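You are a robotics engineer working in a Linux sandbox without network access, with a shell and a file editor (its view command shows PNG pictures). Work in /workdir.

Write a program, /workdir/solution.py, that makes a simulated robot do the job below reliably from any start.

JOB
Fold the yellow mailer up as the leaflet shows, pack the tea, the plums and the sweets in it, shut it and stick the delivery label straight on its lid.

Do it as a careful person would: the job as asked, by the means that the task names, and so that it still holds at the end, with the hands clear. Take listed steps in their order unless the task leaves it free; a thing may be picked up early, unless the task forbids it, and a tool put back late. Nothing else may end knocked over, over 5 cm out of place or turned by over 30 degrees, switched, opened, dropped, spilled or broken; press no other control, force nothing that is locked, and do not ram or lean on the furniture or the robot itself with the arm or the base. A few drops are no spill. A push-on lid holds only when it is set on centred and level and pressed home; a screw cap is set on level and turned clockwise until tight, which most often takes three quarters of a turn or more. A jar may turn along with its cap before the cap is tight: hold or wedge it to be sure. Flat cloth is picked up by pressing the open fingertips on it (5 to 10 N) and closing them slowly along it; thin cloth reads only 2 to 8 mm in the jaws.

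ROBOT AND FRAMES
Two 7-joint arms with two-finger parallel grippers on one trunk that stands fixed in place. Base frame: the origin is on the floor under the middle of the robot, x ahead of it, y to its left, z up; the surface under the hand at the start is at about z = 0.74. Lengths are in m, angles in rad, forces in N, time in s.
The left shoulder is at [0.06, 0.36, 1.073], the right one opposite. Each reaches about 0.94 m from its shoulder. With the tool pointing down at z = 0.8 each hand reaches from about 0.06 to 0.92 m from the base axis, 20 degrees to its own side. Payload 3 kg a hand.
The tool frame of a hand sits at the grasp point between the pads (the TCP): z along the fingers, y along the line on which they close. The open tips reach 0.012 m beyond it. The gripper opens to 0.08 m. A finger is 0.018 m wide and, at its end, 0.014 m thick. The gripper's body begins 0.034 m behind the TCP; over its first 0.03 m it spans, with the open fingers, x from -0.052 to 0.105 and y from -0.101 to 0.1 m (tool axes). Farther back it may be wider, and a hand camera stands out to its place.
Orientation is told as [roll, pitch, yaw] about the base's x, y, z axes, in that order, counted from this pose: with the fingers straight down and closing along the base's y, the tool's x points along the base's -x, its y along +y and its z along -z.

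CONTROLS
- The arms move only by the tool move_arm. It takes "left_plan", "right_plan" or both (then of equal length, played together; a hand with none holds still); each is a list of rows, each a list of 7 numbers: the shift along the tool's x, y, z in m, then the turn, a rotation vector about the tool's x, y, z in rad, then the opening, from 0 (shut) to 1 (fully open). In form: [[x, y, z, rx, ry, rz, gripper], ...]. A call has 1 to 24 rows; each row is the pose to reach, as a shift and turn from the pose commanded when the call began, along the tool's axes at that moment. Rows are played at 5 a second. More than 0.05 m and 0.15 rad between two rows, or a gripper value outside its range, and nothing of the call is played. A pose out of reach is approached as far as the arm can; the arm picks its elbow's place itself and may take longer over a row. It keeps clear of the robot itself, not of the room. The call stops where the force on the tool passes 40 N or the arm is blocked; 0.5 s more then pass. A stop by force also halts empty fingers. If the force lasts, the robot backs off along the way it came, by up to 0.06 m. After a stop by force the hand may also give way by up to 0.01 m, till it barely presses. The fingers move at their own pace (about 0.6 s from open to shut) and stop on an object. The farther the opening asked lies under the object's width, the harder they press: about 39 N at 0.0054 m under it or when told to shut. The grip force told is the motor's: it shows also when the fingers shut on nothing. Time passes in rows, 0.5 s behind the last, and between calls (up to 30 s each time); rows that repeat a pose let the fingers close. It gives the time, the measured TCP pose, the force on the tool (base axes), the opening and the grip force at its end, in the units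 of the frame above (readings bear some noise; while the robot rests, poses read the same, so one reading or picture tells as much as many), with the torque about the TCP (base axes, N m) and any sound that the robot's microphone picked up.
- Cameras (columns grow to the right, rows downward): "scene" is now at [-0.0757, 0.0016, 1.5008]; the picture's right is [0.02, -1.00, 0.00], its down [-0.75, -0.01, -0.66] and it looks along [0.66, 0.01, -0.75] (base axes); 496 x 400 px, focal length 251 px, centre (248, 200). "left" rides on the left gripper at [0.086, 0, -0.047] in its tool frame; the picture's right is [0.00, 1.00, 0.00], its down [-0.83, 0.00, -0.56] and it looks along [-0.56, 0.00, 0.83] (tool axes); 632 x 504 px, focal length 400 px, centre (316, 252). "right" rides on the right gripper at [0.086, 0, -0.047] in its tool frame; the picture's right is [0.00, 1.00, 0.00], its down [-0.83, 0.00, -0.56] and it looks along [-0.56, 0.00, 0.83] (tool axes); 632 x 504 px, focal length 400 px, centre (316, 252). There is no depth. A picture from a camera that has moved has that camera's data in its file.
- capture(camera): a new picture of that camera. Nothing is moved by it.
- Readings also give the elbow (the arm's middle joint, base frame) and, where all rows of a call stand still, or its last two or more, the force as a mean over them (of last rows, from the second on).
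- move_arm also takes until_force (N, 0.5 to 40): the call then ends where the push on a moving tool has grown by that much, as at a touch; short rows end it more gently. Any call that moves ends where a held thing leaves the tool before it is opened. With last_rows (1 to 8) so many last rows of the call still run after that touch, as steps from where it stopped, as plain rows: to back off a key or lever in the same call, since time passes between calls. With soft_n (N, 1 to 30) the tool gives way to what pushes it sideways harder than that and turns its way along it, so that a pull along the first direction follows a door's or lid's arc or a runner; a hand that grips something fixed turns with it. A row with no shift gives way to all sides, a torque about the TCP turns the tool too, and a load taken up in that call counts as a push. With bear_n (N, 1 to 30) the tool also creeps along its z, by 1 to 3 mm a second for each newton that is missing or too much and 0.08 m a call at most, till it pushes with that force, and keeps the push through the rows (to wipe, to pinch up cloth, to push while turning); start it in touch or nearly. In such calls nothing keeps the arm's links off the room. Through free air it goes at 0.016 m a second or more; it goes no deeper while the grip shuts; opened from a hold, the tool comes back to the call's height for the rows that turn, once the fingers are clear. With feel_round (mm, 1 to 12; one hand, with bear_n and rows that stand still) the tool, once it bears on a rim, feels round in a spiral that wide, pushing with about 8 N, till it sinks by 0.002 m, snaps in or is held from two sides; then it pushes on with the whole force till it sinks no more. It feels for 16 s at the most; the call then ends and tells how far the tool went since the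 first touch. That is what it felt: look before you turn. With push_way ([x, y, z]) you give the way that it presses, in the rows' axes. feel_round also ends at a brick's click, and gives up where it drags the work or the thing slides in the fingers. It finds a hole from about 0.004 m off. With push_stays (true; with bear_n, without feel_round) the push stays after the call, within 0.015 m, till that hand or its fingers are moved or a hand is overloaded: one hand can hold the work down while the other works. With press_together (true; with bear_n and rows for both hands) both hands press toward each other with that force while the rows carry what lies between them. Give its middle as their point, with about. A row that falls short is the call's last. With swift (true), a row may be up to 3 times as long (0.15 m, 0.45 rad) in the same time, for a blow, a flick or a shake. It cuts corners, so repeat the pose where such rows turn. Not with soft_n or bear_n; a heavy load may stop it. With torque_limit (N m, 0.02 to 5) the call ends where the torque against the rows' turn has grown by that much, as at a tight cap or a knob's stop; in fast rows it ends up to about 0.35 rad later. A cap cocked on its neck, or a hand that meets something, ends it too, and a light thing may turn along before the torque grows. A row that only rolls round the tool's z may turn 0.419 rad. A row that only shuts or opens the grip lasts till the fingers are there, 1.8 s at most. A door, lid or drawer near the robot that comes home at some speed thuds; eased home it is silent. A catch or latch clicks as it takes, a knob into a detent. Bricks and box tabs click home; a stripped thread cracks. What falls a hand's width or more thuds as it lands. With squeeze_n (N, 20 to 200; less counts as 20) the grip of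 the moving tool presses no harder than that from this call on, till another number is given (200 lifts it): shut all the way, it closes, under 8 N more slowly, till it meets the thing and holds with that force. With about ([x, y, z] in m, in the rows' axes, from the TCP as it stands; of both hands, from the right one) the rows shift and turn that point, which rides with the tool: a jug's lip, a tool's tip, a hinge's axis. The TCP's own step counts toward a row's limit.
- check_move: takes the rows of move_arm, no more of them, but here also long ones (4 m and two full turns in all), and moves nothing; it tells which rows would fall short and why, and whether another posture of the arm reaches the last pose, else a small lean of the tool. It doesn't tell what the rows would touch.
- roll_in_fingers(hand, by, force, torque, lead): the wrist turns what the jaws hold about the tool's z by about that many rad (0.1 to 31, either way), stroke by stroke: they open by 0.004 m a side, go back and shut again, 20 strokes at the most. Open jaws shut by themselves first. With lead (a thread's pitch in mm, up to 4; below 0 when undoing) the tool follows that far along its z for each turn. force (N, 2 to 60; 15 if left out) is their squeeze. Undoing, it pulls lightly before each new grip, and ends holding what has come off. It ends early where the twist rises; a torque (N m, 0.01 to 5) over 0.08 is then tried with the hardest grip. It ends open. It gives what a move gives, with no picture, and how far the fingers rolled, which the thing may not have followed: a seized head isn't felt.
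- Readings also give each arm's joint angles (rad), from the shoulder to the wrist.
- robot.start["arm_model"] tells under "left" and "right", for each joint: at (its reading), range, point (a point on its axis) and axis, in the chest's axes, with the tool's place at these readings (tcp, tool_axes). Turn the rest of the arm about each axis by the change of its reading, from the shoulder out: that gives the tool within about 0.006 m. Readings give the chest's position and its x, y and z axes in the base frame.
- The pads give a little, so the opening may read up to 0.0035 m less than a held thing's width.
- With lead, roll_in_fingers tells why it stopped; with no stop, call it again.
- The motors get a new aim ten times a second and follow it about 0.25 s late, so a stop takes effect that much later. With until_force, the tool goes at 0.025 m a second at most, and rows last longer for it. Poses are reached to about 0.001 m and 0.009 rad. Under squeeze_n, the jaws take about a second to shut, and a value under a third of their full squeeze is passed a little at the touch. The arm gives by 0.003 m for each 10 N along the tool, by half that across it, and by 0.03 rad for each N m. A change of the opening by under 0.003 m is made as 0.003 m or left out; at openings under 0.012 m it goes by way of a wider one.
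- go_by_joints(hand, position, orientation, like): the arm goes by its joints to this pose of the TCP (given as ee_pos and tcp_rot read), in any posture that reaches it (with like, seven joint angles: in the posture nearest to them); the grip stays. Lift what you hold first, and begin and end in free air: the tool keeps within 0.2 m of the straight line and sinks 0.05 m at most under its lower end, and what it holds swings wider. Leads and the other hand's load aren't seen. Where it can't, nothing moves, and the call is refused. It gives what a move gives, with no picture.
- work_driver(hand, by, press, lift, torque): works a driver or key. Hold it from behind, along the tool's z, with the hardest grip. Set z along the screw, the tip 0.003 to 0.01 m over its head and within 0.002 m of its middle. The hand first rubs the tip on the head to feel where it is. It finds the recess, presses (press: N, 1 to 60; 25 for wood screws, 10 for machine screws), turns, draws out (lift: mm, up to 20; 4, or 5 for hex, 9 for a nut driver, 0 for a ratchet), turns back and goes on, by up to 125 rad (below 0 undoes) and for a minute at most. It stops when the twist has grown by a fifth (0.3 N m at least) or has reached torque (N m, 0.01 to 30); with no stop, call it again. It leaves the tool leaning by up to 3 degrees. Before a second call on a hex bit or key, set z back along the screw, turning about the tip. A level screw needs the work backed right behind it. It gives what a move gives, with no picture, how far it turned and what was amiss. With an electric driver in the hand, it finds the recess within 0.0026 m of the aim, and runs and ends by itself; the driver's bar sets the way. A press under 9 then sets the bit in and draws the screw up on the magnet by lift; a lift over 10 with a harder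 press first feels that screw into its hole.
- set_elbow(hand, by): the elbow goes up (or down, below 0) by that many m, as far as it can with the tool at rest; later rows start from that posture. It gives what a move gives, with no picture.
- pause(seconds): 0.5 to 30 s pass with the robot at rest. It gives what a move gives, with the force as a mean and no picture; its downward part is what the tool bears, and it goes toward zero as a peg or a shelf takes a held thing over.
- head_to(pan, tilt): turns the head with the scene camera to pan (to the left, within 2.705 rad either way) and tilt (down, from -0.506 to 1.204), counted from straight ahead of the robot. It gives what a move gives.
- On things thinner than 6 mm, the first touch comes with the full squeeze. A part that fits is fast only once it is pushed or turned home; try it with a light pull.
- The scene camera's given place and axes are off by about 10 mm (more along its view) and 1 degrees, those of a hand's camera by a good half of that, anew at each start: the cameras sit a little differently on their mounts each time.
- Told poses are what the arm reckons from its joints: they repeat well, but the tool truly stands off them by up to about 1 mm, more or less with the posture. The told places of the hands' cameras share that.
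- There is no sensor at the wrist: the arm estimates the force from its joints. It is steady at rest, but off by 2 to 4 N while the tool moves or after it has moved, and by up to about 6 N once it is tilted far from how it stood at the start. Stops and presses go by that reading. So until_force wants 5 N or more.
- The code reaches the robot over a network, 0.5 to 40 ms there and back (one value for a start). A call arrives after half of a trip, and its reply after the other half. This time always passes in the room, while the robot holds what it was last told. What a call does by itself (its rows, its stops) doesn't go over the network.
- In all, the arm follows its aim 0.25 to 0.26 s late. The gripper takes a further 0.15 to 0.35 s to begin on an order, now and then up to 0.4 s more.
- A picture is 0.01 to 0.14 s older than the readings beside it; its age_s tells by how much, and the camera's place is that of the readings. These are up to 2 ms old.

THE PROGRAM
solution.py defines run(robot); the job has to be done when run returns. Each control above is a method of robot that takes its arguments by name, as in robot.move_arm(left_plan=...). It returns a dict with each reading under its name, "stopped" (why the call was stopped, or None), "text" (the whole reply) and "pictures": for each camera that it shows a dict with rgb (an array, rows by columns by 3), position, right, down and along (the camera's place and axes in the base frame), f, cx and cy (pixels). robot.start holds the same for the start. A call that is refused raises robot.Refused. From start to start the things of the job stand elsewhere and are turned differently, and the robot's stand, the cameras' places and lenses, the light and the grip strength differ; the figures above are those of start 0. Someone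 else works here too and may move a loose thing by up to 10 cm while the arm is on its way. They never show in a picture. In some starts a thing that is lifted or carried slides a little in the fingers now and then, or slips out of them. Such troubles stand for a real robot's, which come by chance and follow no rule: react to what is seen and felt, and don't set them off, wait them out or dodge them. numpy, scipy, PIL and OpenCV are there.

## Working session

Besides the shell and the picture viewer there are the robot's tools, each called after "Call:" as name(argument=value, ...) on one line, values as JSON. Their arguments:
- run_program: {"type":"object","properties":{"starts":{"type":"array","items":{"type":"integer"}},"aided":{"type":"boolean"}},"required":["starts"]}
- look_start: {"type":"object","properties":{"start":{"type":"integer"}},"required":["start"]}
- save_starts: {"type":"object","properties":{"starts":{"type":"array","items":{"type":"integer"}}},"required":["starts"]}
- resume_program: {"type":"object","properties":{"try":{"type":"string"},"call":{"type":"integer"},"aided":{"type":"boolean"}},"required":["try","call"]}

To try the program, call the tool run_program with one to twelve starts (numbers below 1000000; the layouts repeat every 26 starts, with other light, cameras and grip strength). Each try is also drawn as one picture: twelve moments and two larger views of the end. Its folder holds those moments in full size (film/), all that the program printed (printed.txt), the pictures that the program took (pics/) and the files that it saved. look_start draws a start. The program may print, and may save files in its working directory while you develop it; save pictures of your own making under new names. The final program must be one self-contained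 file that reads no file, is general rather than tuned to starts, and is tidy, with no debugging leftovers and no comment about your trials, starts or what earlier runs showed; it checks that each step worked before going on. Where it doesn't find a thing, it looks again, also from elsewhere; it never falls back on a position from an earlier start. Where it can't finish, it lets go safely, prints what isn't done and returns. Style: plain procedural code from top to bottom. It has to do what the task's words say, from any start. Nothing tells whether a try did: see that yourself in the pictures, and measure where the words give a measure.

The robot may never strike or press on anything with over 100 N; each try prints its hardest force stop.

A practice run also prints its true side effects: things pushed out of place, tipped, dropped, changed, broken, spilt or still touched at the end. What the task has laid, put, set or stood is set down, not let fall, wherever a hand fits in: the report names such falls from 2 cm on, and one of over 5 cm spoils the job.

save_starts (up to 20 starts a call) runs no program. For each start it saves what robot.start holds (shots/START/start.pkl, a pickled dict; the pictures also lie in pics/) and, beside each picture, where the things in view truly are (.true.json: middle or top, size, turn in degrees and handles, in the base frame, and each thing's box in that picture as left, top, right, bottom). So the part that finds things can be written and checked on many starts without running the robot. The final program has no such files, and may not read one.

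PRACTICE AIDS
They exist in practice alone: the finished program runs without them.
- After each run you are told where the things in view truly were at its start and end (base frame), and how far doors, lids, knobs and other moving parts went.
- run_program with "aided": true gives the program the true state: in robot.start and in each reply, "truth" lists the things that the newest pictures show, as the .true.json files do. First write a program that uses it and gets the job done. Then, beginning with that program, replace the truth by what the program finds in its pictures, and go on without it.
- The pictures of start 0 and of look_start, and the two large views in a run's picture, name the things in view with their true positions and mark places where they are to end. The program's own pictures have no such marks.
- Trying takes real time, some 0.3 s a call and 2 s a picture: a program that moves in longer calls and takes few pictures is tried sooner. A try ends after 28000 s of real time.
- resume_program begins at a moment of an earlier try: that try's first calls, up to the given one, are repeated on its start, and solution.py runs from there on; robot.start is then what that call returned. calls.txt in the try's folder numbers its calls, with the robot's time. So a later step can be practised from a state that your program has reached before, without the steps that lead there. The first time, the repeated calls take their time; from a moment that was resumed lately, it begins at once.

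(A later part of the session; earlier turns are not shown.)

Call:
run_program(starts=[0,1,2,5,8,12,14,17,18,23], aided=true)

```text
start 0: the program ran to its end; ended at 28 s after 40 calls; force stops 0; side effects: none; picture: runs/085_start0/film.png
truly, at the start (base frame, m): yellow mailer middle [0.602, 0.081, 0.741], turned -40.0 degrees; tea middle [0.652, 0.499, 0.752], turned 5.0 degrees; yellow mailer inside top [0.604, 0.085, 0.743], turned -40.0 degrees; plums middle [0.503, 0.359, 0.751], turned -106.0 degrees; sweets middle [0.635, 0.401, 0.749], turned -31.0 degrees; delivery label middle [0.485, -0.379, 0.815], turned -95.0 degrees; yellow mailer front wall middle [0.546, 0.014, 0.741], turned to 0.0 degrees (shut 90.0, open 0.0); yellow mailer right front ear middle [0.639, -0.062, 0.741], turned to -0.0 degrees (shut 90.0, open 0.0); yellow mailer left front ear middle [0.454, 0.092, 0.741], turned to -0.0 degrees (shut 90.0, open 0.0); yellow mailer right outer wall middle [0.701, -0.001, 0.741], turned to -0.0 degrees (shut 90.0, open 0.0); yellow mailer left inner wall middle [0.451, 0.207, 0.741], turned to 0.0 degrees (shut 90.0, open 0.0); yellow mailer right wall top middle [0.727, -0.023, 0.741], turned to 0.0 degrees (shut 90.0, open 0.0); label feeder middle [0.528, -0.382, 0.777], turned -95.0 degrees; yellow mailer right inner wall middle [0.752, -0.044, 0.741], turned to 0.0 degrees (shut 90.0, open 0.0); yellow mailer left wall top middle [0.477, 0.186, 0.741], turned to 0.0 degrees (shut 90.0, open 0.0); yellow mailer left back ear middle [0.565, 0.225, 0.741], turned to 0.0 degrees (shut 90.0, open 0.0)
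truly, at the end (base frame, m): yellow mailer middle [0.602, 0.081, 0.741], turned -40.0 degrees; tea middle [0.652, 0.499, 0.752], turned 5.0 degrees; yellow mailer inside top [0.604, 0.085, 0.743], turned -40.0 degrees; plums middle [0.503, 0.359, 0.751], turned -106.0 degrees; sweets middle [0.635, 0.401, 0.749], turned -31.0 degrees; delivery label middle [0.485, -0.379, 0.815], turned -95.0 degrees; label feeder middle [0.528, -0.382, 0.777], turned -95.0 degrees
truly, parts that move: yellow mailer front wall turns from 90 (shut) to 0 (open) degrees: 0 at the start, 0 to 0 on the way, 0 at the end; yellow mailer right front ear turns from 90 (shut) to 0 (open) degrees: -0 at the start, -0 to -0 on the way, -0 at the end; yellow mailer left front ear turns from 90 (shut) to 0 (open) degrees: -0 at the start, -0 to -0 on the way, -0 at the end; yellow mailer right outer wall turns from 90 (shut) to 0 (open) degrees: -0 at the start, -0 to -0 on the way, -0 at the end; yellow mailer left inner wall turns from 90 (shut) to 0 (open) degrees: 0 at the start, 0 to 0 on the way, 0 at the end; yellow mailer right wall top turns from 90 (shut) to 0 (open) degrees: 0 at the start, 0 to 0 on the way, 0 at the end; yellow mailer right inner wall turns from 90 (shut) to 0 (open) degrees: 0 at the start, 0 to 0 on the way, 0 at the end; yellow mailer left wall top turns from 90 (shut) to 0 (open) degrees: 0 at the start, 0 to 0 on the way, 0 at the end
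Once more, as the mailer was not seen.
Once more, as the mailer was not seen.
Once more, as the mailer was not seen.
Once more, as the mailer was not seen.
Not done: finding the things and all that follows it, as the mailer was not seen.

start 1: the program ran to its end; ended at 64 s after 62 calls; force stops 0; side effects: none; picture: runs/085_start1/film.png
truly, at the start (base frame, m): yellow mailer middle [0.476, -0.002, 0.741], turned -68.0 degrees; tea middle [0.777, 0.216, 0.752], turned 145.0 degrees; yellow mailer inside top [0.48, 0.0, 0.743], turned -68.0 degrees; plums middle [0.676, 0.196, 0.751], turned 94.0 degrees; sweets middle [0.591, 0.323, 0.749], turned 145.0 degrees; delivery label middle [0.664, -0.417, 0.815], turned -76.0 degrees; yellow mailer right inner wall middle [0.549, -0.184, 0.741], turned to 0.0 degrees (shut 90.0, open 0.0); yellow mailer right wall top middle [0.537, -0.153, 0.741], turned to 0.0 degrees (shut 90.0, open 0.0); yellow mailer right outer wall middle [0.524, -0.122, 0.741], turned to -0.0 degrees (shut 90.0, open 0.0); yellow mailer right back ear middle [0.601, -0.081, 0.741], turned to 0.0 degrees (shut 90.0, open 0.0); yellow mailer right front ear middle [0.44, -0.146, 0.741], turned to -0.0 degrees (shut 90.0, open 0.0); yellow mailer left lid wing middle [0.598, 0.165, 0.741], turned to 0.0 degrees (shut 90.0, open 0.0); yellow mailer left back ear middle [0.511, 0.142, 0.741], turned to 0.0 degrees (shut 90.0, open 0.0); yellow mailer right lid wing middle [0.679, -0.038, 0.741], turned to 0.0 degrees (shut 90.0, open 0.0); label feeder middle [0.706, -0.406, 0.777], turned -76.0 degrees; yellow mailer back wall middle [0.558, 0.031, 0.741], turned to -0.0 degrees (shut 90.0, open 0.0)
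truly, at the end (base frame, m): yellow mailer middle [0.476, -0.002, 0.741], turned -68.0 degrees; tea middle [0.777, 0.216, 0.752], turned 145.0 degrees; yellow mailer inside top [0.48, 0.0, 0.743], turned -68.0 degrees; plums middle [0.676, 0.196, 0.751], turned 94.0 degrees; sweets middle [0.591, 0.323, 0.749], turned 145.0 degrees; delivery label middle [0.664, -0.417, 0.815], turned -76.0 degrees; yellow mailer right inner wall middle [0.549, -0.184, 0.741], turned to 0.0 degrees (shut 90.0, open 0.0); yellow mailer left inner wall middle [0.403, 0.18, 0.741], turned to 0.0 degrees (shut 90.0, open 0.0); yellow mailer right wall top middle [0.537, -0.153, 0.741], turned to 0.0 degrees (shut 90.0, open 0.0); yellow mailer left wall top middle [0.415, 0.149, 0.741], turned to 0.0 degrees (shut 90.0, open 0.0); yellow mailer right outer wall middle [0.524, -0.122, 0.741], turned to -0.0 degrees (shut 90.0, open 0.0); yellow mailer right front ear middle [0.44, -0.146, 0.741], turned to -0.0 degrees (shut 90.0, open 0.0); yellow mailer left front ear middle [0.351, 0.077, 0.741], turned to -0.0 degrees (shut 90.0, open 0.0); yellow mailer left outer wall middle [0.428, 0.118, 0.741], turned to -0.0 degrees (shut 90.0, open 0.0); yellow mailer right back ear middle [0.601, -0.081, 0.741], turned to 0.0 degrees (shut 90.0, open 0.0); yellow mailer left back ear middle [0.511, 0.142, 0.741], turned to 0.0 degrees (shut 90.0, open 0.0)
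truly, parts that move: yellow mailer right inner wall turns from 90 (shut) to 0 (open) degrees: 0 at the start, 0 to 0 on the way, 0 at the end; yellow mailer right wall top turns from 90 (shut) to 0 (open) degrees: 0 at the start, 0 to 0 on the way, 0 at the end; yellow mailer right outer wall turns from 90 (shut) to 0 (open) degrees: -0 at the start, -0 to -0 on the way, -0 at the end; yellow mailer right back ear turns from 90 (shut) to 0 (open) degrees: 0 at the start, 0 to 0 on the way, 0 at the end; yellow mailer right front ear turns from 90 (shut) to 0 (open) degrees: -0 at the start, -0 to -0 on the way, -0 at the end; yellow mailer left lid wing turns from 90 (shut) to 0 (open) degrees: 0 at the start, 0 to 0 on the way, 0 at the end; yellow mailer left back ear turns from 90 (shut) to 0 (open) degrees: 0 at the start, 0 to 0 on the way, 0 at the end; yellow mailer right lid wing turns from 90 (shut) to 0 (open) degrees: 0 at the start, 0 to 0 on the way, 0 at the end
Once more, as the mailer was not seen.
Once more, as the mailer was not seen.
Once more, as the label was not seen.

start 2: the program ran to its end; ended at 59 s after 62 calls; force stops 0; side effects: none; picture: runs/085_start2/film.png
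truly, at the start (base frame, m): yellow mailer middle [0.528, -0.043, 0.741], turned -104.0 degrees; tea middle [0.733, 0.33, 0.752], turned -66.0 degrees; yellow mailer inside top [0.532, -0.044, 0.743], turned -104.0 degrees; plums middle [0.501, 0.236, 0.751], turned 81.0 degrees; sweets middle [0.589, 0.349, 0.749], turned -41.0 degrees; delivery label middle [0.684, -0.313, 0.815], turned -88.0 degrees; label feeder middle [0.726, -0.312, 0.777], turned -88.0 degrees; yellow mailer right lid wing middle [0.672, -0.191, 0.741], turned to 0.0 degrees (shut 90.0, open 0.0); yellow mailer right back ear middle [0.584, -0.18, 0.741], turned to 0.0 degrees (shut 90.0, open 0.0); yellow mailer lid middle [0.698, -0.084, 0.741], turned to -0.0 degrees (shut 90.0, open 0.0); yellow mailer left inner wall middle [0.575, 0.148, 0.741], turned to 0.0 degrees (shut 90.0, open 0.0); yellow mailer back wall middle [0.614, -0.064, 0.741], turned to -0.0 degrees (shut 90.0, open 0.0); yellow mailer right outer wall middle [0.498, -0.168, 0.741], turned to -0.0 degrees (shut 90.0, open 0.0); yellow mailer right wall top middle [0.49, -0.201, 0.741], turned to 0.0 degrees (shut 90.0, open 0.0); yellow mailer right inner wall middle [0.482, -0.233, 0.741], turned to 0.0 degrees (shut 90.0, open 0.0); yellow mailer tuck flap middle [0.778, -0.104, 0.741], turned to -0.0 degrees (shut 90.0, open 0.0)
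truly, at the end (base frame, m): yellow mailer middle [0.528, -0.043, 0.741], turned -104.0 degrees; tea middle [0.733, 0.33, 0.752], turned -66.0 degrees; yellow mailer inside top [0.532, -0.044, 0.743], turned -104.0 degrees; plums middle [0.501, 0.236, 0.751], turned 81.0 degrees; sweets middle [0.589, 0.349, 0.749], turned -41.0 degrees; delivery label middle [0.684, -0.313, 0.815], turned -88.0 degrees; yellow mailer left inner wall middle [0.575, 0.148, 0.741], turned to 0.0 degrees (shut 90.0, open 0.0); yellow mailer right inner wall middle [0.482, -0.233, 0.741], turned to 0.0 degrees (shut 90.0, open 0.0); yellow mailer right wall top middle [0.49, -0.201, 0.741], turned to 0.0 degrees (shut 90.0, open 0.0); yellow mailer left wall top middle [0.567, 0.116, 0.741], turned to 0.0 degrees (shut 90.0, open 0.0); yellow mailer right outer wall middle [0.498, -0.168, 0.741], turned to -0.0 degrees (shut 90.0, open 0.0); yellow mailer left outer wall middle [0.559, 0.083, 0.741], turned to -0.0 degrees (shut 90.0, open 0.0); yellow mailer right front ear middle [0.415, -0.139, 0.741], turned to -0.0 degrees (shut 90.0, open 0.0); yellow mailer left front ear middle [0.472, 0.095, 0.741], turned to -0.0 degrees (shut 90.0, open 0.0); yellow mailer left back ear middle [0.641, 0.054, 0.741], turned to 0.0 degrees (shut 90.0, open 0.0); yellow mailer right back ear middle [0.584, -0.18, 0.741], turned to 0.0 degrees (shut 90.0, open 0.0)
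truly, parts that move: yellow mailer right lid wing turns from 90 (shut) to 0 (open) degrees: 0 at the start, 0 to 0 on the way, 0 at the end; yellow mailer right back ear turns from 90 (shut) to 0 (open) degrees: 0 at the start, 0 to 0 on the way, 0 at the end; yellow mailer lid turns from 90 (shut) to 0 (open) degrees: -0 at the start, -0 to -0 on the way, -0 at the end; yellow mailer left inner wall turns from 90 (shut) to 0 (open) degrees: 0 at the start, 0 to 0 on the way, 0 at the end; yellow mailer back wall turns from 90 (shut) to 0 (open) degrees: -0 at the start, -0 to -0 on the way, -0 at the end; yellow mailer right outer wall turns from 90 (shut) to 0 (open) degrees: -0 at the start, -0 to -0 on the way, -0 at the end; yellow mailer right wall top turns from 90 (shut) to 0 (open) degrees: 0 at the start, 0 to 0 on the way, 0 at the end; yellow mailer right inner wall turns from 90 (shut) to 0 (open) degrees: 0 at the start, 0 to 0 on the way, 0 at the end
Once more, as the mailer was not seen.
Once more, as the mailer was not seen.
Once more, as the label was not seen.

start 5: the program ran to its end; ended at 54 s after 54 calls; force stops 0; side effects: none; picture: runs/085_start5/film.png
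truly, at the start (base frame, m): yellow mailer middle [0.532, 0.042, 0.741], turned -116.0 degrees; tea middle [0.606, 0.463, 0.752], turned 131.0 degrees; yellow mailer inside top [0.535, 0.04, 0.743], turned -116.0 degrees; plums middle [0.504, 0.319, 0.751], turned -164.0 degrees; sweets middle [0.665, 0.309, 0.749], turned -138.0 degrees; delivery label middle [0.741, -0.333, 0.815], turned -77.0 degrees; yellow mailer right lid wing middle [0.642, -0.133, 0.741], turned to 0.0 degrees (shut 90.0, open 0.0); yellow mailer right back ear middle [0.557, -0.104, 0.741], turned to 0.0 degrees (shut 90.0, open 0.0); yellow mailer lid middle [0.689, -0.034, 0.741], turned to -0.0 degrees (shut 90.0, open 0.0); yellow mailer back wall middle [0.611, 0.004, 0.741], turned to -0.0 degrees (shut 90.0, open 0.0); yellow mailer tuck flap middle [0.763, -0.07, 0.741], turned to -0.0 degrees (shut 90.0, open 0.0); yellow mailer right outer wall middle [0.476, -0.074, 0.741], turned to -0.0 degrees (shut 90.0, open 0.0); yellow mailer right wall top middle [0.461, -0.104, 0.741], turned to 0.0 degrees (shut 90.0, open 0.0); yellow mailer right inner wall middle [0.446, -0.134, 0.741], turned to 0.0 degrees (shut 90.0, open 0.0); yellow mailer left lid wing middle [0.737, 0.064, 0.741], turned to 0.0 degrees (shut 90.0, open 0.0); label feeder middle [0.783, -0.324, 0.777], turned -77.0 degrees
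truly, at the end (base frame, m): yellow mailer middle [0.532, 0.042, 0.741], turned -116.0 degrees; tea middle [0.606, 0.463, 0.752], turned 131.0 degrees; yellow mailer inside top [0.535, 0.04, 0.743], turned -116.0 degrees; plums middle [0.504, 0.319, 0.751], turned -164.0 degrees; sweets middle [0.665, 0.309, 0.749], turned -138.0 degrees; yellow mailer right inner wall middle [0.446, -0.134, 0.741], turned to 0.0 degrees (shut 90.0, open 0.0); yellow mailer left inner wall middle [0.617, 0.219, 0.741], turned to 0.0 degrees (shut 90.0, open 0.0); yellow mailer right wall top middle [0.461, -0.104, 0.741], turned to 0.0 degrees (shut 90.0, open 0.0); yellow mailer left wall top middle [0.603, 0.189, 0.741], turned to 0.0 degrees (shut 90.0, open 0.0); yellow mailer right outer wall middle [0.476, -0.074, 0.741], turned to -0.0 degrees (shut 90.0, open 0.0); yellow mailer left front ear middle [0.506, 0.188, 0.741], turned to -0.0 degrees (shut 90.0, open 0.0); yellow mailer left outer wall middle [0.588, 0.158, 0.741], turned to -0.0 degrees (shut 90.0, open 0.0); yellow mailer right front ear middle [0.401, -0.029, 0.741], turned to -0.0 degrees (shut 90.0, open 0.0); yellow mailer right back ear middle [0.557, -0.104, 0.741], turned to 0.0 degrees (shut 90.0, open 0.0); yellow mailer left back ear middle [0.662, 0.113, 0.741], turned to 0.0 degrees (shut 90.0, open 0.0); yellow mailer front wall middle [0.453, 0.08, 0.741], turned to 0.0 degrees (shut 90.0, open 0.0)
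truly, parts that move: yellow mailer right lid wing turns from 90 (shut) to 0 (open) degrees: 0 at the start, 0 to 0 on the way, 0 at the end; yellow mailer right back ear turns from 90 (shut) to 0 (open) degrees: 0 at the start, 0 to 0 on the way, 0 at the end; yellow mailer lid turns from 90 (shut) to 0 (open) degrees: -0 at the start, -0 to -0 on the way, -0 at the end; yellow mailer back wall turns from 90 (shut) to 0 (open) degrees: -0 at the start, -0 to -0 on the way, -0 at the end; yellow mailer tuck flap turns from 90 (shut) to 0 (open) degrees: -0 at the start, -0 to -0 on the way, -0 at the end; yellow mailer right outer wall turns from 90 (shut) to 0 (open) degrees: -0 at the start, -0 to -0 on the way, -0 at the end; yellow mailer right wall top turns from 90 (shut) to 0 (open) degrees: 0 at the start, 0 to 0 on the way, 0 at the end; yellow mailer right inner wall turns from 90 (shut) to 0 (open) degrees: 0 at the start, 0 to 0 on the way, 0 at the end
Once more, as the mailer was not seen.
Once more, as the label was not seen.

start 8: the program ran to its end; ended at 58 s after 62 calls; force stops 0; side effects: none; picture: runs/085_start8/film.png
truly, at the start (base frame, m): yellow mailer middle [0.391, -0.046, 0.741], turned -86.0 degrees; tea middle [0.548, 0.181, 0.752], turned -66.0 degrees; yellow mailer inside top [0.395, -0.045, 0.743], turned -86.0 degrees; plums middle [0.53, 0.301, 0.751], turned 154.0 degrees; sweets middle [0.663, 0.198, 0.749], turned -20.0 degrees; delivery label middle [0.514, -0.402, 0.815], turned -69.0 degrees; yellow mailer right back ear middle [0.485, -0.16, 0.741], turned to 0.0 degrees (shut 90.0, open 0.0); yellow mailer right lid wing middle [0.573, -0.144, 0.741], turned to 0.0 degrees (shut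 90.0, open 0.0); yellow mailer right wall top middle [0.402, -0.208, 0.741], turned to 0.0 degrees (shut 90.0, open 0.0); yellow mailer right outer wall middle [0.399, -0.174, 0.741], turned to -0.0 degrees (shut 90.0, open 0.0); yellow mailer right inner wall middle [0.404, -0.241, 0.741], turned to 0.0 degrees (shut 90.0, open 0.0); yellow mailer left lid wing middle [0.559, 0.075, 0.741], turned to 0.0 degrees (shut 90.0, open 0.0); yellow mailer back wall middle [0.479, -0.04, 0.741], turned to -0.0 degrees (shut 90.0, open 0.0); yellow mailer lid middle [0.565, -0.034, 0.741], turned to -0.0 degrees (shut 90.0, open 0.0); label feeder middle [0.554, -0.386, 0.777], turned -69.0 degrees; yellow mailer left back ear middle [0.47, 0.08, 0.741], turned to 0.0 degrees (shut 90.0, open 0.0)
truly, at the end (base frame, m): yellow mailer middle [0.391, -0.046, 0.741], turned -86.0 degrees; tea middle [0.548, 0.181, 0.752], turned -66.0 degrees; yellow mailer inside top [0.395, -0.045, 0.743], turned -86.0 degrees; plums middle [0.53, 0.301, 0.751], turned 154.0 degrees; sweets middle [0.663, 0.198, 0.749], turned -20.0 degrees; delivery label middle [0.514, -0.402, 0.815], turned -69.0 degrees; yellow mailer left inner wall middle [0.378, 0.15, 0.741], turned to 0.0 degrees (shut 90.0, open 0.0); yellow mailer right inner wall middle [0.404, -0.241, 0.741], turned to 0.0 degrees (shut 90.0, open 0.0); label feeder middle [0.554, -0.386, 0.777], turned -69.0 degrees; yellow mailer left wall top middle [0.38, 0.117, 0.741], turned to 0.0 degrees (shut 90.0, open 0.0); yellow mailer right wall top middle [0.402, -0.208, 0.741], turned to 0.0 degrees (shut 90.0, open 0.0); yellow mailer left outer wall middle [0.383, 0.083, 0.741], turned to -0.0 degrees (shut 90.0, open 0.0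); yellow mailer right outer wall middle [0.399, -0.174, 0.741], turned to -0.0 degrees (shut 90.0, open 0.0); yellow mailer left back ear middle [0.47, 0.08, 0.741], turned to 0.0 degrees (shut 90.0, open 0.0); yellow mailer right back ear middle [0.485, -0.16, 0.741], turned to 0.0 degrees (shut 90.0, open 0.0); yellow mailer left front ear middle [0.297, 0.069, 0.741], turned to -0.0 degrees (shut 90.0, open 0.0)
truly, parts that move: yellow mailer right back ear turns from 90 (shut) to 0 (open) degrees: 0 at the start, 0 to 0 on the way, 0 at the end; yellow mailer right lid wing turns from 90 (shut) to 0 (open) degrees: 0 at the start, 0 to 0 on the way, 0 at the end; yellow mailer right wall top turns from 90 (shut) to 0 (open) degrees: 0 at the start, 0 to 0 on the way, 0 at the end; yellow mailer right outer wall turns from 90 (shut) to 0 (open) degrees: -0 at the start, -0 to -0 on the way, -0 at the end; yellow mailer right inner wall turns from 90 (shut) to 0 (open) degrees: 0 at the start, 0 to 0 on the way, 0 at the end; yellow mailer left lid wing turns from 90 (shut) to 0 (open) degrees: 0 at the start, 0 to 0 on the way, 0 at the end; yellow mailer back wall turns from 90 (shut) to 0 (open) degrees: -0 at the start, -0 to -0 on the way, -0 at the end; yellow mailer lid turns from 90 (shut) to 0 (open) degrees: -0 at the start, -0 to -0 on the way, -0 at the end
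Once more, as the mailer was not seen.
Once more, as the mailer was not seen.
Once more, as the label was not seen.

start 12: the program ran to its end; ended at 65 s after 64 calls; force stops 0; side effects: none; picture: runs/085_start12/film.png
truly, at the start (base frame, m): yellow mailer middle [0.612, -0.054, 0.741], turned 80.0 degrees; tea middle [0.471, 0.28, 0.752], turned -9.0 degrees; yellow mailer inside top [0.608, -0.054, 0.743], turned 80.0 degrees; plums middle [0.495, 0.19, 0.751], turned 83.0 degrees; sweets middle [0.594, 0.286, 0.749], turned -129.0 degrees; delivery label middle [0.646, -0.343, 0.815], turned -112.0 degrees; label feeder middle [0.686, -0.359, 0.777], turned -112.0 degrees; yellow mailer left inner wall middle [0.577, -0.248, 0.741], turned to 0.0 degrees (shut 90.0, open 0.0); yellow mailer left wall top middle [0.583, -0.215, 0.741], turned to 0.0 degrees (shut 90.0, open 0.0); yellow mailer left front ear middle [0.676, -0.188, 0.741], turned to -0.0 degrees (shut 90.0, open 0.0); yellow mailer left outer wall middle [0.589, -0.181, 0.741], turned to -0.0 degrees (shut 90.0, open 0.0); yellow mailer right inner wall middle [0.647, 0.139, 0.741], turned to 0.0 degrees (shut 90.0, open 0.0); yellow mailer right back ear middle [0.548, 0.079, 0.741], turned to 0.0 degrees (shut 90.0, open 0.0); yellow mailer right wall top middle [0.641, 0.106, 0.741], turned to 0.0 degrees (shut 90.0, open 0.0); yellow mailer right lid wing middle [0.459, 0.084, 0.741], turned to 0.0 degrees (shut 90.0, open 0.0); yellow mailer left back ear middle [0.505, -0.158, 0.741], turned to 0.0 degrees (shut 90.0, open 0.0)
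truly, at the end (base frame, m): yellow mailer middle [0.612, -0.054, 0.741], turned 80.0 degrees; tea middle [0.471, 0.28, 0.752], turned -9.0 degrees; yellow mailer inside top [0.608, -0.054, 0.743], turned 80.0 degrees; plums middle [0.495, 0.19, 0.751], turned 83.0 degrees; sweets middle [0.594, 0.286, 0.749], turned -129.0 degrees; delivery label middle [0.646, -0.343, 0.815], turned -112.0 degrees; label feeder middle [0.686, -0.359, 0.777], turned -112.0 degrees; yellow mailer right lid wing middle [0.459, 0.084, 0.741], turned to 0.0 degrees (shut 90.0, open 0.0); yellow mailer left inner wall middle [0.577, -0.248, 0.741], turned to 0.0 degrees (shut 90.0, open 0.0); yellow mailer left front ear middle [0.676, -0.188, 0.741], turned to -0.0 degrees (shut 90.0, open 0.0); yellow mailer right back ear middle [0.548, 0.079, 0.741], turned to 0.0 degrees (shut 90.0, open 0.0); yellow mailer left wall top middle [0.583, -0.215, 0.741], turned to 0.0 degrees (shut 90.0, open 0.0); yellow mailer left outer wall middle [0.589, -0.181, 0.741], turned to -0.0 degrees (shut 90.0, open 0.0); yellow mailer right inner wall middle [0.647, 0.139, 0.741], turned to 0.0 degrees (shut 90.0, open 0.0); yellow mailer right wall top middle [0.641, 0.106, 0.741], turned to 0.0 degrees (shut 90.0, open 0.0); yellow mailer lid middle [0.44, -0.024, 0.741], turned to -0.0 degrees (shut 90.0, open 0.0)
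truly, parts that move: yellow mailer left inner wall turns from 90 (shut) to 0 (open) degrees: 0 at the start, 0 to 0 on the way, 0 at the end; yellow mailer left wall top turns from 90 (shut) to 0 (open) degrees: 0 at the start, 0 to 0 on the way, 0 at the end; yellow mailer left front ear turns from 90 (shut) to 0 (open) degrees: -0 at the start, -0 to -0 on the way, -0 at the end; yellow mailer left outer wall turns from 90 (shut) to 0 (open) degrees: -0 at the start, -0 to -0 on the way, -0 at the end; yellow mailer right inner wall turns from 90 (shut) to 0 (open) degrees: 0 at the start, 0 to 0 on the way, 0 at the end; yellow mailer right back ear turns from 90 (shut) to 0 (open) degrees: 0 at the start, 0 to 0 on the way, 0 at the end; yellow mailer right wall top turns from 90 (shut) to 0 (open) degrees: 0 at the start, 0 to 0 on the way, 0 at the end; yellow mailer right lid wing turns from 90 (shut) to 0 (open) degrees: 0 at the start, 0 to 0 on the way, 0 at the end
Once more, as the mailer was not seen.
Once more, as the mailer was not seen.
Once more, as the label was not seen.

start 14: the program ran to its end; ended at 57 s after 54 calls; force stops 0; side effects: none; picture: runs/085_start14/film.png
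truly, at the start (base frame, m): yellow mailer middle [0.586, -0.004, 0.741], turned -12.0 degrees; tea middle [0.605, 0.339, 0.752], turned 104.0 degrees; yellow mailer inside top [0.586, 0.0, 0.743], turned -12.0 degrees; plums middle [0.594, 0.431, 0.751], turned -55.0 degrees; sweets middle [0.401, 0.226, 0.749], turned 57.0 degrees; delivery label middle [0.599, -0.348, 0.815], turned -59.0 degrees; label feeder middle [0.636, -0.326, 0.777], turned -59.0 degrees; yellow mailer right front ear middle [0.685, -0.114, 0.741], turned to -0.0 degrees (shut 90.0, open 0.0); yellow mailer front wall middle [0.567, -0.089, 0.741], turned to 0.0 degrees (shut 90.0, open 0.0); yellow mailer left lid wing middle [0.516, 0.191, 0.741], turned to 0.0 degrees (shut 90.0, open 0.0); yellow mailer right outer wall middle [0.712, -0.031, 0.741], turned to -0.0 degrees (shut 90.0, open 0.0); yellow mailer right wall top middle [0.745, -0.038, 0.741], turned to 0.0 degrees (shut 90.0, open 0.0); yellow mailer right inner wall middle [0.777, -0.045, 0.741], turned to 0.0 degrees (shut 90.0, open 0.0); yellow mailer tuck flap middle [0.64, 0.248, 0.741], turned to -0.0 degrees (shut 90.0, open 0.0); yellow mailer left back ear middle [0.486, 0.106, 0.741], turned to 0.0 degrees (shut 90.0, open 0.0); yellow mailer lid middle [0.622, 0.167, 0.741], turned to -0.0 degrees (shut 90.0, open 0.0)
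truly, at the end (base frame, m): yellow mailer middle [0.586, -0.004, 0.741], turned -12.0 degrees; tea middle [0.605, 0.339, 0.752], turned 104.0 degrees; yellow mailer inside top [0.586, 0.0, 0.743], turned -12.0 degrees; plums middle [0.594, 0.431, 0.751], turned -55.0 degrees; sweets middle [0.401, 0.226, 0.749], turned 57.0 degrees; delivery label middle [0.599, -0.348, 0.815], turned -59.0 degrees; label feeder middle [0.636, -0.326, 0.777], turned -59.0 degrees; yellow mailer left lid wing middle [0.516, 0.191, 0.741], turned to 0.0 degrees (shut 90.0, open 0.0); yellow mailer left back ear middle [0.486, 0.106, 0.741], turned to 0.0 degrees (shut 90.0, open 0.0); yellow mailer right front ear middle [0.685, -0.114, 0.741], turned to -0.0 degrees (shut 90.0, open 0.0); yellow mailer front wall middle [0.567, -0.089, 0.741], turned to 0.0 degrees (shut 90.0, open 0.0); yellow mailer left wall top middle [0.426, 0.031, 0.741], turned to 0.0 degrees (shut 90.0, open 0.0); yellow mailer left inner wall middle [0.394, 0.038, 0.741], turned to 0.0 degrees (shut 90.0, open 0.0); yellow mailer left outer wall middle [0.46, 0.024, 0.741], turned to -0.0 degrees (shut 90.0, open 0.0); yellow mailer lid middle [0.622, 0.167, 0.741], turned to -0.0 degrees (shut 90.0, open 0.0); yellow mailer back wall middle [0.604, 0.082, 0.741], turned to -0.0 degrees (shut 90.0, open 0.0)
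truly, parts that move: yellow mailer right front ear turns from 90 (shut) to 0 (open) degrees: -0 at the start, -0 to -0 on the way, -0 at the end; yellow mailer front wall turns from 90 (shut) to 0 (open) degrees: 0 at the start, 0 to 0 on the way, 0 at the end; yellow mailer left lid wing turns from 90 (shut) to 0 (open) degrees: 0 at the start, 0 to 0 on the way, 0 at the end; yellow mailer right outer wall turns from 90 (shut) to 0 (open) degrees: -0 at the start, -0 to -0 on the way, -0 at the end; yellow mailer right wall top turns from 90 (shut) to 0 (open) degrees: 0 at the start, 0 to 0 on the way, 0 at the end; yellow mailer right inner wall turns from 90 (shut) to 0 (open) degrees: 0 at the start, 0 to 0 on the way, 0 at the end; yellow mailer tuck flap turns from 90 (shut) to 0 (open) degrees: -0 at the start, -0 to -0 on the way, -0 at the end; yellow mailer left back ear turns from 90 (shut) to 0 (open) degrees: 0 at the start, 0 to 0 on the way, 0 at the end
Once more, as the mailer was not seen.
Once more, as the label was not seen.

start 17: the program ran to its end; ended at 53 s after 56 calls; force stops 0; side effects: none; picture: runs/085_start17/film.png
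truly, at the start (base frame, m): yellow mailer middle [0.4, 0.154, 0.741], turned -102.0 degrees; tea middle [0.542, 0.492, 0.752], turned -177.0 degrees; yellow mailer inside top [0.404, 0.153, 0.743], turned -102.0 degrees; plums middle [0.387, 0.509, 0.751], turned 171.0 degrees; sweets middle [0.637, 0.388, 0.749], turned -130.0 degrees; delivery label middle [0.423, -0.104, 0.815], turned -121.0 degrees; yellow mailer right lid wing middle [0.549, 0.012, 0.741], turned to 0.0 degrees (shut 90.0, open 0.0); yellow mailer lid middle [0.571, 0.119, 0.741], turned to -0.0 degrees (shut 90.0, open 0.0); yellow mailer right back ear middle [0.461, 0.019, 0.741], turned to 0.0 degrees (shut 90.0, open 0.0); label feeder middle [0.459, -0.126, 0.777], turned -121.0 degrees; yellow mailer tuck flap middle [0.652, 0.103, 0.741], turned to -0.0 degrees (shut 90.0, open 0.0); yellow mailer back wall middle [0.486, 0.136, 0.741], turned to -0.0 degrees (shut 90.0, open 0.0); yellow mailer right outer wall middle [0.374, 0.028, 0.741], turned to -0.0 degrees (shut 90.0, open 0.0); yellow mailer left inner wall middle [0.439, 0.346, 0.741], turned to 0.0 degrees (shut 90.0, open 0.0); yellow mailer right wall top middle [0.367, -0.005, 0.741], turned to 0.0 degrees (shut 90.0, open 0.0); yellow mailer left lid wing middle [0.593, 0.226, 0.741], turned to 0.0 degrees (shut 90.0, open 0.0)
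truly, at the end (base frame, m): yellow mailer middle [0.4, 0.154, 0.741], turned -102.0 degrees; tea middle [0.542, 0.492, 0.752], turned -177.0 degrees; yellow mailer inside top [0.404, 0.153, 0.743], turned -102.0 degrees; plums middle [0.387, 0.509, 0.751], turned 171.0 degrees; sweets middle [0.637, 0.388, 0.749], turned -130.0 degrees; delivery label middle [0.423, -0.104, 0.815], turned -121.0 degrees; label feeder middle [0.459, -0.126, 0.777], turned -121.0 degrees; yellow mailer right inner wall middle [0.361, -0.038, 0.741], turned to 0.0 degrees (shut 90.0, open 0.0); yellow mailer left inner wall middle [0.439, 0.346, 0.741], turned to 0.0 degrees (shut 90.0, open 0.0); yellow mailer right wall top middle [0.367, -0.005, 0.741], turned to 0.0 degrees (shut 90.0, open 0.0); yellow mailer left wall top middle [0.432, 0.314, 0.741], turned to 0.0 degrees (shut 90.0, open 0.0); yellow mailer right outer wall middle [0.374, 0.028, 0.741], turned to -0.0 degrees (shut 90.0, open 0.0); yellow mailer right back ear middle [0.461, 0.019, 0.741], turned to 0.0 degrees (shut 90.0, open 0.0); yellow mailer left outer wall middle [0.426, 0.281, 0.741], turned to -0.0 degrees (shut 90.0, open 0.0); yellow mailer left back ear middle [0.509, 0.255, 0.741], turned to 0.0 degrees (shut 90.0, open 0.0); yellow mailer right front ear middle [0.291, 0.054, 0.741], turned to -0.0 degrees (shut 90.0, open 0.0)
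truly, parts that move: yellow mailer right lid wing turns from 90 (shut) to 0 (open) degrees: 0 at the start, 0 to 0 on the way, 0 at the end; yellow mailer lid turns from 90 (shut) to 0 (open) degrees: -0 at the start, -0 to -0 on the way, -0 at the end; yellow mailer right back ear turns from 90 (shut) to 0 (open) degrees: 0 at the start, 0 to 0 on the way, 0 at the end; yellow mailer tuck flap turns from 90 (shut) to 0 (open) degrees: -0 at the start, -0 to -0 on the way, -0 at the end; yellow mailer back wall turns from 90 (shut) to 0 (open) degrees: -0 at the start, -0 to -0 on the way, -0 at the end; yellow mailer right outer wall turns from 90 (shut) to 0 (open) degrees: -0 at the start, -0 to -0 on the way, -0 at the end; yellow mailer left inner wall turns from 90 (shut) to 0 (open) degrees: 0 at the start, 0 to 0 on the way, 0 at the end; yellow mailer right wall top turns from 90 (shut) to 0 (open) degrees: 0 at the start, 0 to 0 on the way, 0 at the end
Once more, as the mailer was not seen.
Once more, as the label was not seen.

start 18: the program ran to its end; ended at 57 s after 56 calls; force stops 0; side effects: none; picture: runs/085_start18/film.png
truly, at the start (base frame, m): yellow mailer middle [0.451, -0.092, 0.741], turned -7.0 degrees; tea middle [0.604, 0.25, 0.752], turned -108.0 degrees; yellow mailer inside top [0.451, -0.088, 0.743], turned -7.0 degrees; plums middle [0.384, 0.438, 0.751], turned -92.0 degrees; sweets middle [0.307, 0.25, 0.749], turned -113.0 degrees; delivery label middle [0.57, -0.345, 0.815], turned -116.0 degrees; label feeder middle [0.608, -0.364, 0.777], turned -116.0 degrees; yellow mailer tuck flap middle [0.481, 0.163, 0.741], turned to -0.0 degrees (shut 90.0, open 0.0); yellow mailer right front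 ear middle [0.56, -0.192, 0.741], turned to -0.0 degrees (shut 90.0, open 0.0); yellow mailer right inner wall middle [0.646, -0.115, 0.741], turned to 0.0 degrees (shut 90.0, open 0.0); yellow mailer right wall top middle [0.613, -0.111, 0.741], turned to 0.0 degrees (shut 90.0, open 0.0); yellow mailer right outer wall middle [0.579, -0.107, 0.741], turned to -0.0 degrees (shut 90.0, open 0.0); yellow mailer lid middle [0.471, 0.081, 0.741], turned to -0.0 degrees (shut 90.0, open 0.0); yellow mailer right lid wing middle [0.58, 0.069, 0.741], turned to 0.0 degrees (shut 90.0, open 0.0); yellow mailer front wall middle [0.441, -0.179, 0.741], turned to 0.0 degrees (shut 90.0, open 0.0); yellow mailer left lid wing middle [0.363, 0.095, 0.741], turned to 0.0 degrees (shut 90.0, open 0.0)
truly, at the end (base frame, m): yellow mailer middle [0.451, -0.092, 0.741], turned -7.0 degrees; yellow mailer inside top [0.451, -0.088, 0.743], turned -7.0 degrees; plums middle [0.384, 0.438, 0.751], turned -92.0 degrees; sweets middle [0.307, 0.25, 0.749], turned -113.0 degrees; delivery label middle [0.57, -0.345, 0.815], turned -116.0 degrees; label feeder middle [0.608, -0.364, 0.777], turned -116.0 degrees; yellow mailer left lid wing middle [0.363, 0.095, 0.741], turned to 0.0 degrees (shut 90.0, open 0.0); yellow mailer left back ear middle [0.341, 0.008, 0.741], turned to 0.0 degrees (shut 90.0, open 0.0); yellow mailer lid middle [0.471, 0.081, 0.741], turned to -0.0 degrees (shut 90.0, open 0.0); yellow mailer right front ear middle [0.56, -0.192, 0.741], turned to -0.0 degrees (shut 90.0, open 0.0); yellow mailer tuck flap middle [0.481, 0.163, 0.741], turned to -0.0 degrees (shut 90.0, open 0.0); yellow mailer front wall middle [0.441, -0.179, 0.741], turned to 0.0 degrees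 (shut 90.0, open 0.0); yellow mailer back wall middle [0.461, -0.005, 0.741], turned to -0.0 degrees (shut 90.0, open 0.0); yellow mailer left outer wall middle [0.323, -0.077, 0.741], turned to -0.0 degrees (shut 90.0, open 0.0); yellow mailer left wall top middle [0.289, -0.073, 0.741], turned to -0.0 degrees (shut 90.0, open 0.0); yellow mailer left inner wall middle [0.256, -0.069, 0.741], turned to -0.0 degrees (shut 90.0, open 0.0)
truly, parts that move: yellow mailer tuck flap turns from 90 (shut) to 0 (open) degrees: -0 at the start, -0 to -0 on the way, -0 at the end; yellow mailer right front ear turns from 90 (shut) to 0 (open) degrees: -0 at the start, -0 to -0 on the way, -0 at the end; yellow mailer right inner wall turns from 90 (shut) to 0 (open) degrees: 0 at the start, 0 to 0 on the way, 0 at the end; yellow mailer right wall top turns from 90 (shut) to 0 (open) degrees: 0 at the start, 0 to 0 on the way, 0 at the end; yellow mailer right outer wall turns from 90 (shut) to 0 (open) degrees: -0 at the start, -0 to -0 on the way, -0 at the end; yellow mailer lid turns from 90 (shut) to 0 (open) degrees: -0 at the start, -0 to -0 on the way, -0 at the end; yellow mailer right lid wing turns from 90 (shut) to 0 (open) degrees: 0 at the start, 0 to 0 on the way, 0 at the end; yellow mailer front wall turns from 90 (shut) to 0 (open) degrees: 0 at the start, 0 to 0 on the way, 0 at the end
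Once more, as the mailer was not seen.
Once more, as the label was not seen.

start 23: the program ran to its end; ended at 28 s after 40 calls; force stops 0; side effects: none; picture: runs/085_start23/film.png
truly, at the start (base frame, m): yellow mailer middle [0.539, 0.122, 0.741], turned -74.0 degrees; tea middle [0.6, 0.364, 0.752], turned 102.0 degrees; yellow mailer inside top [0.543, 0.123, 0.743], turned -74.0 degrees; plums middle [0.543, 0.462, 0.751], turned 142.0 degrees; sweets middle [0.755, 0.51, 0.749], turned -38.0 degrees; delivery label middle [0.69, -0.156, 0.815], turned -58.0 degrees; yellow mailer left inner wall middle [0.485, 0.311, 0.741], turned to 0.0 degrees (shut 90.0, open 0.0); yellow mailer left wall top middle [0.494, 0.279, 0.741], turned to 0.0 degrees (shut 90.0, open 0.0); yellow mailer left outer wall middle [0.503, 0.246, 0.741], turned to -0.0 degrees (shut 90.0, open 0.0); yellow mailer left back ear middle [0.589, 0.262, 0.741], turned to 0.0 degrees (shut 90.0, open 0.0); yellow mailer left front ear middle [0.422, 0.214, 0.741], turned to -0.0 degrees (shut 90.0, open 0.0); yellow mailer right front ear middle [0.488, -0.018, 0.741], turned to -0.0 degrees (shut 90.0, open 0.0); yellow mailer left lid wing middle [0.677, 0.275, 0.741], turned to 0.0 degrees (shut 90.0, open 0.0); yellow mailer front wall middle [0.454, 0.098, 0.741], turned to 0.0 degrees (shut 90.0, open 0.0); yellow mailer right outer wall middle [0.574, -0.002, 0.741], turned to -0.0 degrees (shut 90.0, open 0.0); yellow mailer right wall top middle [0.584, -0.035, 0.741], turned to 0.0 degrees (shut 90.0, open 0.0)
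truly, at the end (base frame, m): yellow mailer middle [0.539, 0.122, 0.741], turned -74.0 degrees; tea middle [0.6, 0.364, 0.752], turned 102.0 degrees; yellow mailer inside top [0.543, 0.123, 0.743], turned -74.0 degrees; plums middle [0.543, 0.462, 0.751], turned 142.0 degrees; sweets middle [0.755, 0.51, 0.749], turned -38.0 degrees; delivery label middle [0.69, -0.156, 0.815], turned -58.0 degrees
truly, parts that move: yellow mailer left inner wall turns from 90 (shut) to 0 (open) degrees: 0 at the start, 0 to 0 on the way, 0 at the end; yellow mailer left wall top turns from 90 (shut) to 0 (open) degrees: 0 at the start, 0 to 0 on the way, 0 at the end; yellow mailer left outer wall turns from 90 (shut) to 0 (open) degrees: -0 at the start, -0 to -0 on the way, -0 at the end; yellow mailer left back ear turns from 90 (shut) to 0 (open) degrees: 0 at the start, 0 to 0 on the way, 0 at the end; yellow mailer left front ear turns from 90 (shut) to 0 (open) degrees: -0 at the start, -0 to -0 on the way, -0 at the end; yellow mailer right front ear turns from 90 (shut) to 0 (open) degrees: -0 at the start, -0 to -0 on the way, -0 at the end; yellow mailer left lid wing turns from 90 (shut) to 0 (open) degrees: 0 at the start, 0 to 0 on the way, 0 at the end; yellow mailer front wall turns from 90 (shut) to 0 (open) degrees: 0 at the start, 0 to 0 on the way, 0 at the end
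Once more, as the mailer was not seen.
Once more, as the mailer was not seen.
Once more, as the mailer was not seen.
Once more, as the mailer was not seen.
Not done: finding the things and all that follows it, as the mailer was not seen.
```

```bash
cd /workdir && for s in 1 5 17; do echo == $s; cut -c1-170 runs/085_start$s/log.txt; done; grep -h "label err" runs/085_*/log.txt; grep -h "^t.*edge" runs/085_*/log.txt | cut -c1-150
```

```text
== 1
forced {'blank': 2, 'label': 3}
   FAILED survey () Failed('the mailer was not seen')
   FAILED survey () Failed('the mailer was not seen')
survey [[295, 273], [321, 295], [320, 291], [307, 281], [308, 283], [239, 222], [226, 207], [289, 269], [274, 249]] [array([-10.6,   7.3,  -2.2,   2.6, -11.5,   1.8]), ar
   label view 2 [ 0.6373 -0.3774  0.96  ]
   label view 1 [ 0.6373 -0.3774  0.96  ]
   label view 0 [ 0.6073 -0.3774  1.02  ]
   label view -1 [ 0.6573 -0.3774  0.99  ]
label [ 0.6712 -0.4143 -1.3285] (0.06982912123203278, 0.06004588305950165) [[52, 35]] 1.5119513
   FAILED survey () Failed('the label was not seen')
t34 c40 at failure: M[1,-0,0]t0 | r[0,0,1]w80.0 
survey [[293, 271], [318, 284], [310, 284], [306, 284], [306, 281], [238, 209], [241, 206], [295, 274], [292, 265]] [array([-0.5,  2. , -0. ,  2.8,  0.4,  0.3]), array([-
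   label view -2 [ 0.6386 -0.3783  0.96  ]
label [ 0.663  -0.4163 -1.3293] (0.07667312026023865, 0.05995352566242218) [[54, 54]] 1.4932402
t64 edge 0.3379 mailer [ 0.4761 -0.0012  5.0883] leaflet [ 1.0229 -0.32    1.0029  0.14  ] bare 2046
    tea at [-92. 360.  12.] tilt 0 err [-1.2 -5.6] -1.7
    plums at [-110.  258.   11.] tilt 0 err [-1.1 -5.7] -0.0
    sweets at [-259.  226.    9.] tilt 0 err [-1.7 -6.4] -2.8
   label err [-1.   0.7] -0.2
t64 c62 DONE finding the things
plan 2.11 -1 -1 [  0.437  -0.03  -90.   ] [  0.483  -0.02  -90.   ] [  0.483  -0.02  -90.   ]
t64 c62 DONE choosing where to work
== 5
forced {'blank': 1, 'label': 3}
   FAILED survey () Failed('the mailer was not seen')
survey [[288, 266], [264, 233], [255, 250], [308, 284], [307, 277], [237, 221], [242, 217], [291, 278], [291, 251]] [array([-3.9,  4.8,  8.6, -9.4, 17.8, 11.3]), array([-
   label view 2 [ 0.7179 -0.3025  0.96  ]
   label view 1 [ 0.7179 -0.3025  0.96  ]
   label view 0 [ 0.6879 -0.3025  1.02  ]
   label view -1 [ 0.7379 -0.3025  0.99  ]
label [ 0.7497 -0.3314 -1.3385] (0.06590480357408524, 0.06001530587673187) [[56, 32]] 1.6416726
   FAILED survey () Failed('the label was not seen')
t26 c32 at failure: M[-0,0,-0]t0 | r[1,-1,0]w80.1 
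survey [[286, 263], [311, 282], [322, 297], [308, 281], [307, 276], [243, 219], [237, 212], [290, 272], [287, 247]] [array([-3.1, -0.2, -1. ,  0.5,  2.7,  1.7]), array([-
   label view -2 [ 0.7202 -0.302   0.96  ]
label [ 0.7422 -0.333  -1.3408] (0.07280492782592773, 0.060162778943777084) [[56, 56]] 1.6354312
t54 edge 0.3880 mailer [0.5319 0.0419 4.2629] leaflet [ 1.078 -0.17   1.048  0.29 ] bare 1916
    tea at [-411. -116.   12.] tilt 0 err [-8.2 -8.4] -0.1
    plums at [-237. -146.   11.] tilt 0 err [-6.6 -6.2] 0.5
    sweets at [-298.    4.    9.] tilt 0 err [-7.4 -6.2] -8.2
   label err [ 1.2 -0. ] 0.2
t54 c54 DONE finding the things
plan 1.29 -1 -1 [  0.487  -0.03  -90.   ] [  0.503   0.02  -90.   ] [  0.503   0.02  -90.   ]
t54 c54 DONE choosing where to work
== 17
forced {'blank': 1, 'label': 3}
   FAILED survey () Failed('the mailer was not seen')
survey [[298, 293], [321, 307], [286, 247], [253, 232], [253, 243], [293, 262], [287, 274], [321, 295], [320, 305]] [array([-6.9,  9.7, -4.1, -1.8, -3.6, -3.6]), array([ 
   label view 2 [ 0.4044 -0.1437  0.96  ]
   label view 1 [ 0.4044 -0.1437  0.96  ]
   label view 0 [ 0.3744 -0.1437  1.02  ]
   label view -1 [ 0.4244 -0.1437  0.99  ]
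label [ 0.4312 -0.1109  2.5978] (0.06318830698728561, 0.06275789439678192) [[56, 17]] 1.6780806
   FAILED survey () Failed('the label was not seen')
t26 c32 at failure: M[0,1,-0]t0 | r[1,1,0]w79.9 
survey [[299, 294], [242, 229], [316, 284], [252, 220], [254, 241], [287, 254], [285, 270], [321, 294], [320, 304]] [array([ 3.1,  1.6, -1.7,  1.4, -2.6, -0.6]), array([-
   label view -2 [ 0.4153 -0.149   0.96  ]
label [ 0.4293 -0.11   -2.1134] (0.06351734697818756, 0.06459614634513855) [[56, 36]] 1.6597716
   label view -3 [ 0.3993 -0.11    0.96  ]
label [ 0.4217 -0.1054 -2.1137] (0.0634274035692215, 0.0723142996430397) [[52, 52]] 1.521032
t52 edge 0.2383 mailer [0.3988 0.1539 4.512 ] leaflet [ 0.8483 -0.085   0.9283  0.385 ] bare 1862
    tea at [-360.   73.   12.] tilt 0 err [-6.7 -6.6] -0.1
    plums at [-346.  -82.   11.] tilt 0 err [-5.9 -6.5] 0.3
    sweets at [-277.  187.    9.] tilt 0 err [-7.  -5.6] 0.9
   label err [-1.3 -1.4] -0.1
t52 c56 DONE finding the things
plan 24.83 1 1 [  0.337   0.21  -90.   ] [   0.45    0.3  -102.  ] [   0.45    0.32 -114.  ]
t52 c56 DONE choosing where to work
   label err [-1.   0.7] -0.2
   label err [1.2 0.6] 0.1
   label err [-1.8 -0.2] -0.4
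   label err [-1.3 -1.4] -0.1
   label err [-1.5  1. ] -0.1
   label err [-0.9  0.7] -0.5
   label err [ 1.2 -0. ] 0.2
   label err [ 0.5 -0.9] 0.1
t64 edge 0.3379 mailer [ 0.4761 -0.0012  5.0883] leaflet [ 1.0229 -0.32    1.0029  0.14  ] bare 2046
t65 edge 0.3392 mailer [ 0.6127 -0.0543  1.3912] leaflet [ 1.0292 -0.3     0.9442  0.165 ] bare 2078
t57 edge 0.3371 mailer [ 0.5846 -0.0044  6.0714] leaflet [ 0.9571 -0.125   1.0221  0.335 ] bare 2177
t52 edge 0.2383 mailer [0.3988 0.1539 4.512 ] leaflet [ 0.8483 -0.085   0.9283  0.385 ] bare 1862
t57 edge 0.2381 mailer [ 0.4504 -0.0906  6.1632] leaflet [ 0.8981 -0.09    0.9281  0.38  ] bare 1876
t59 edge 0.3389 mailer [ 0.5285 -0.0423  4.4688] leaflet [ 0.9889 -0.16    1.0239  0.305 ] bare 1925
t54 edge 0.3880 mailer [0.5319 0.0419 4.2629] leaflet [ 1.078 -0.17   1.048  0.29 ] bare 1916
t58 edge 0.2887 mailer [ 0.3915 -0.0465  4.7786] leaflet [ 0.9787 -0.38    0.9737  0.1   ] bare 2074
```

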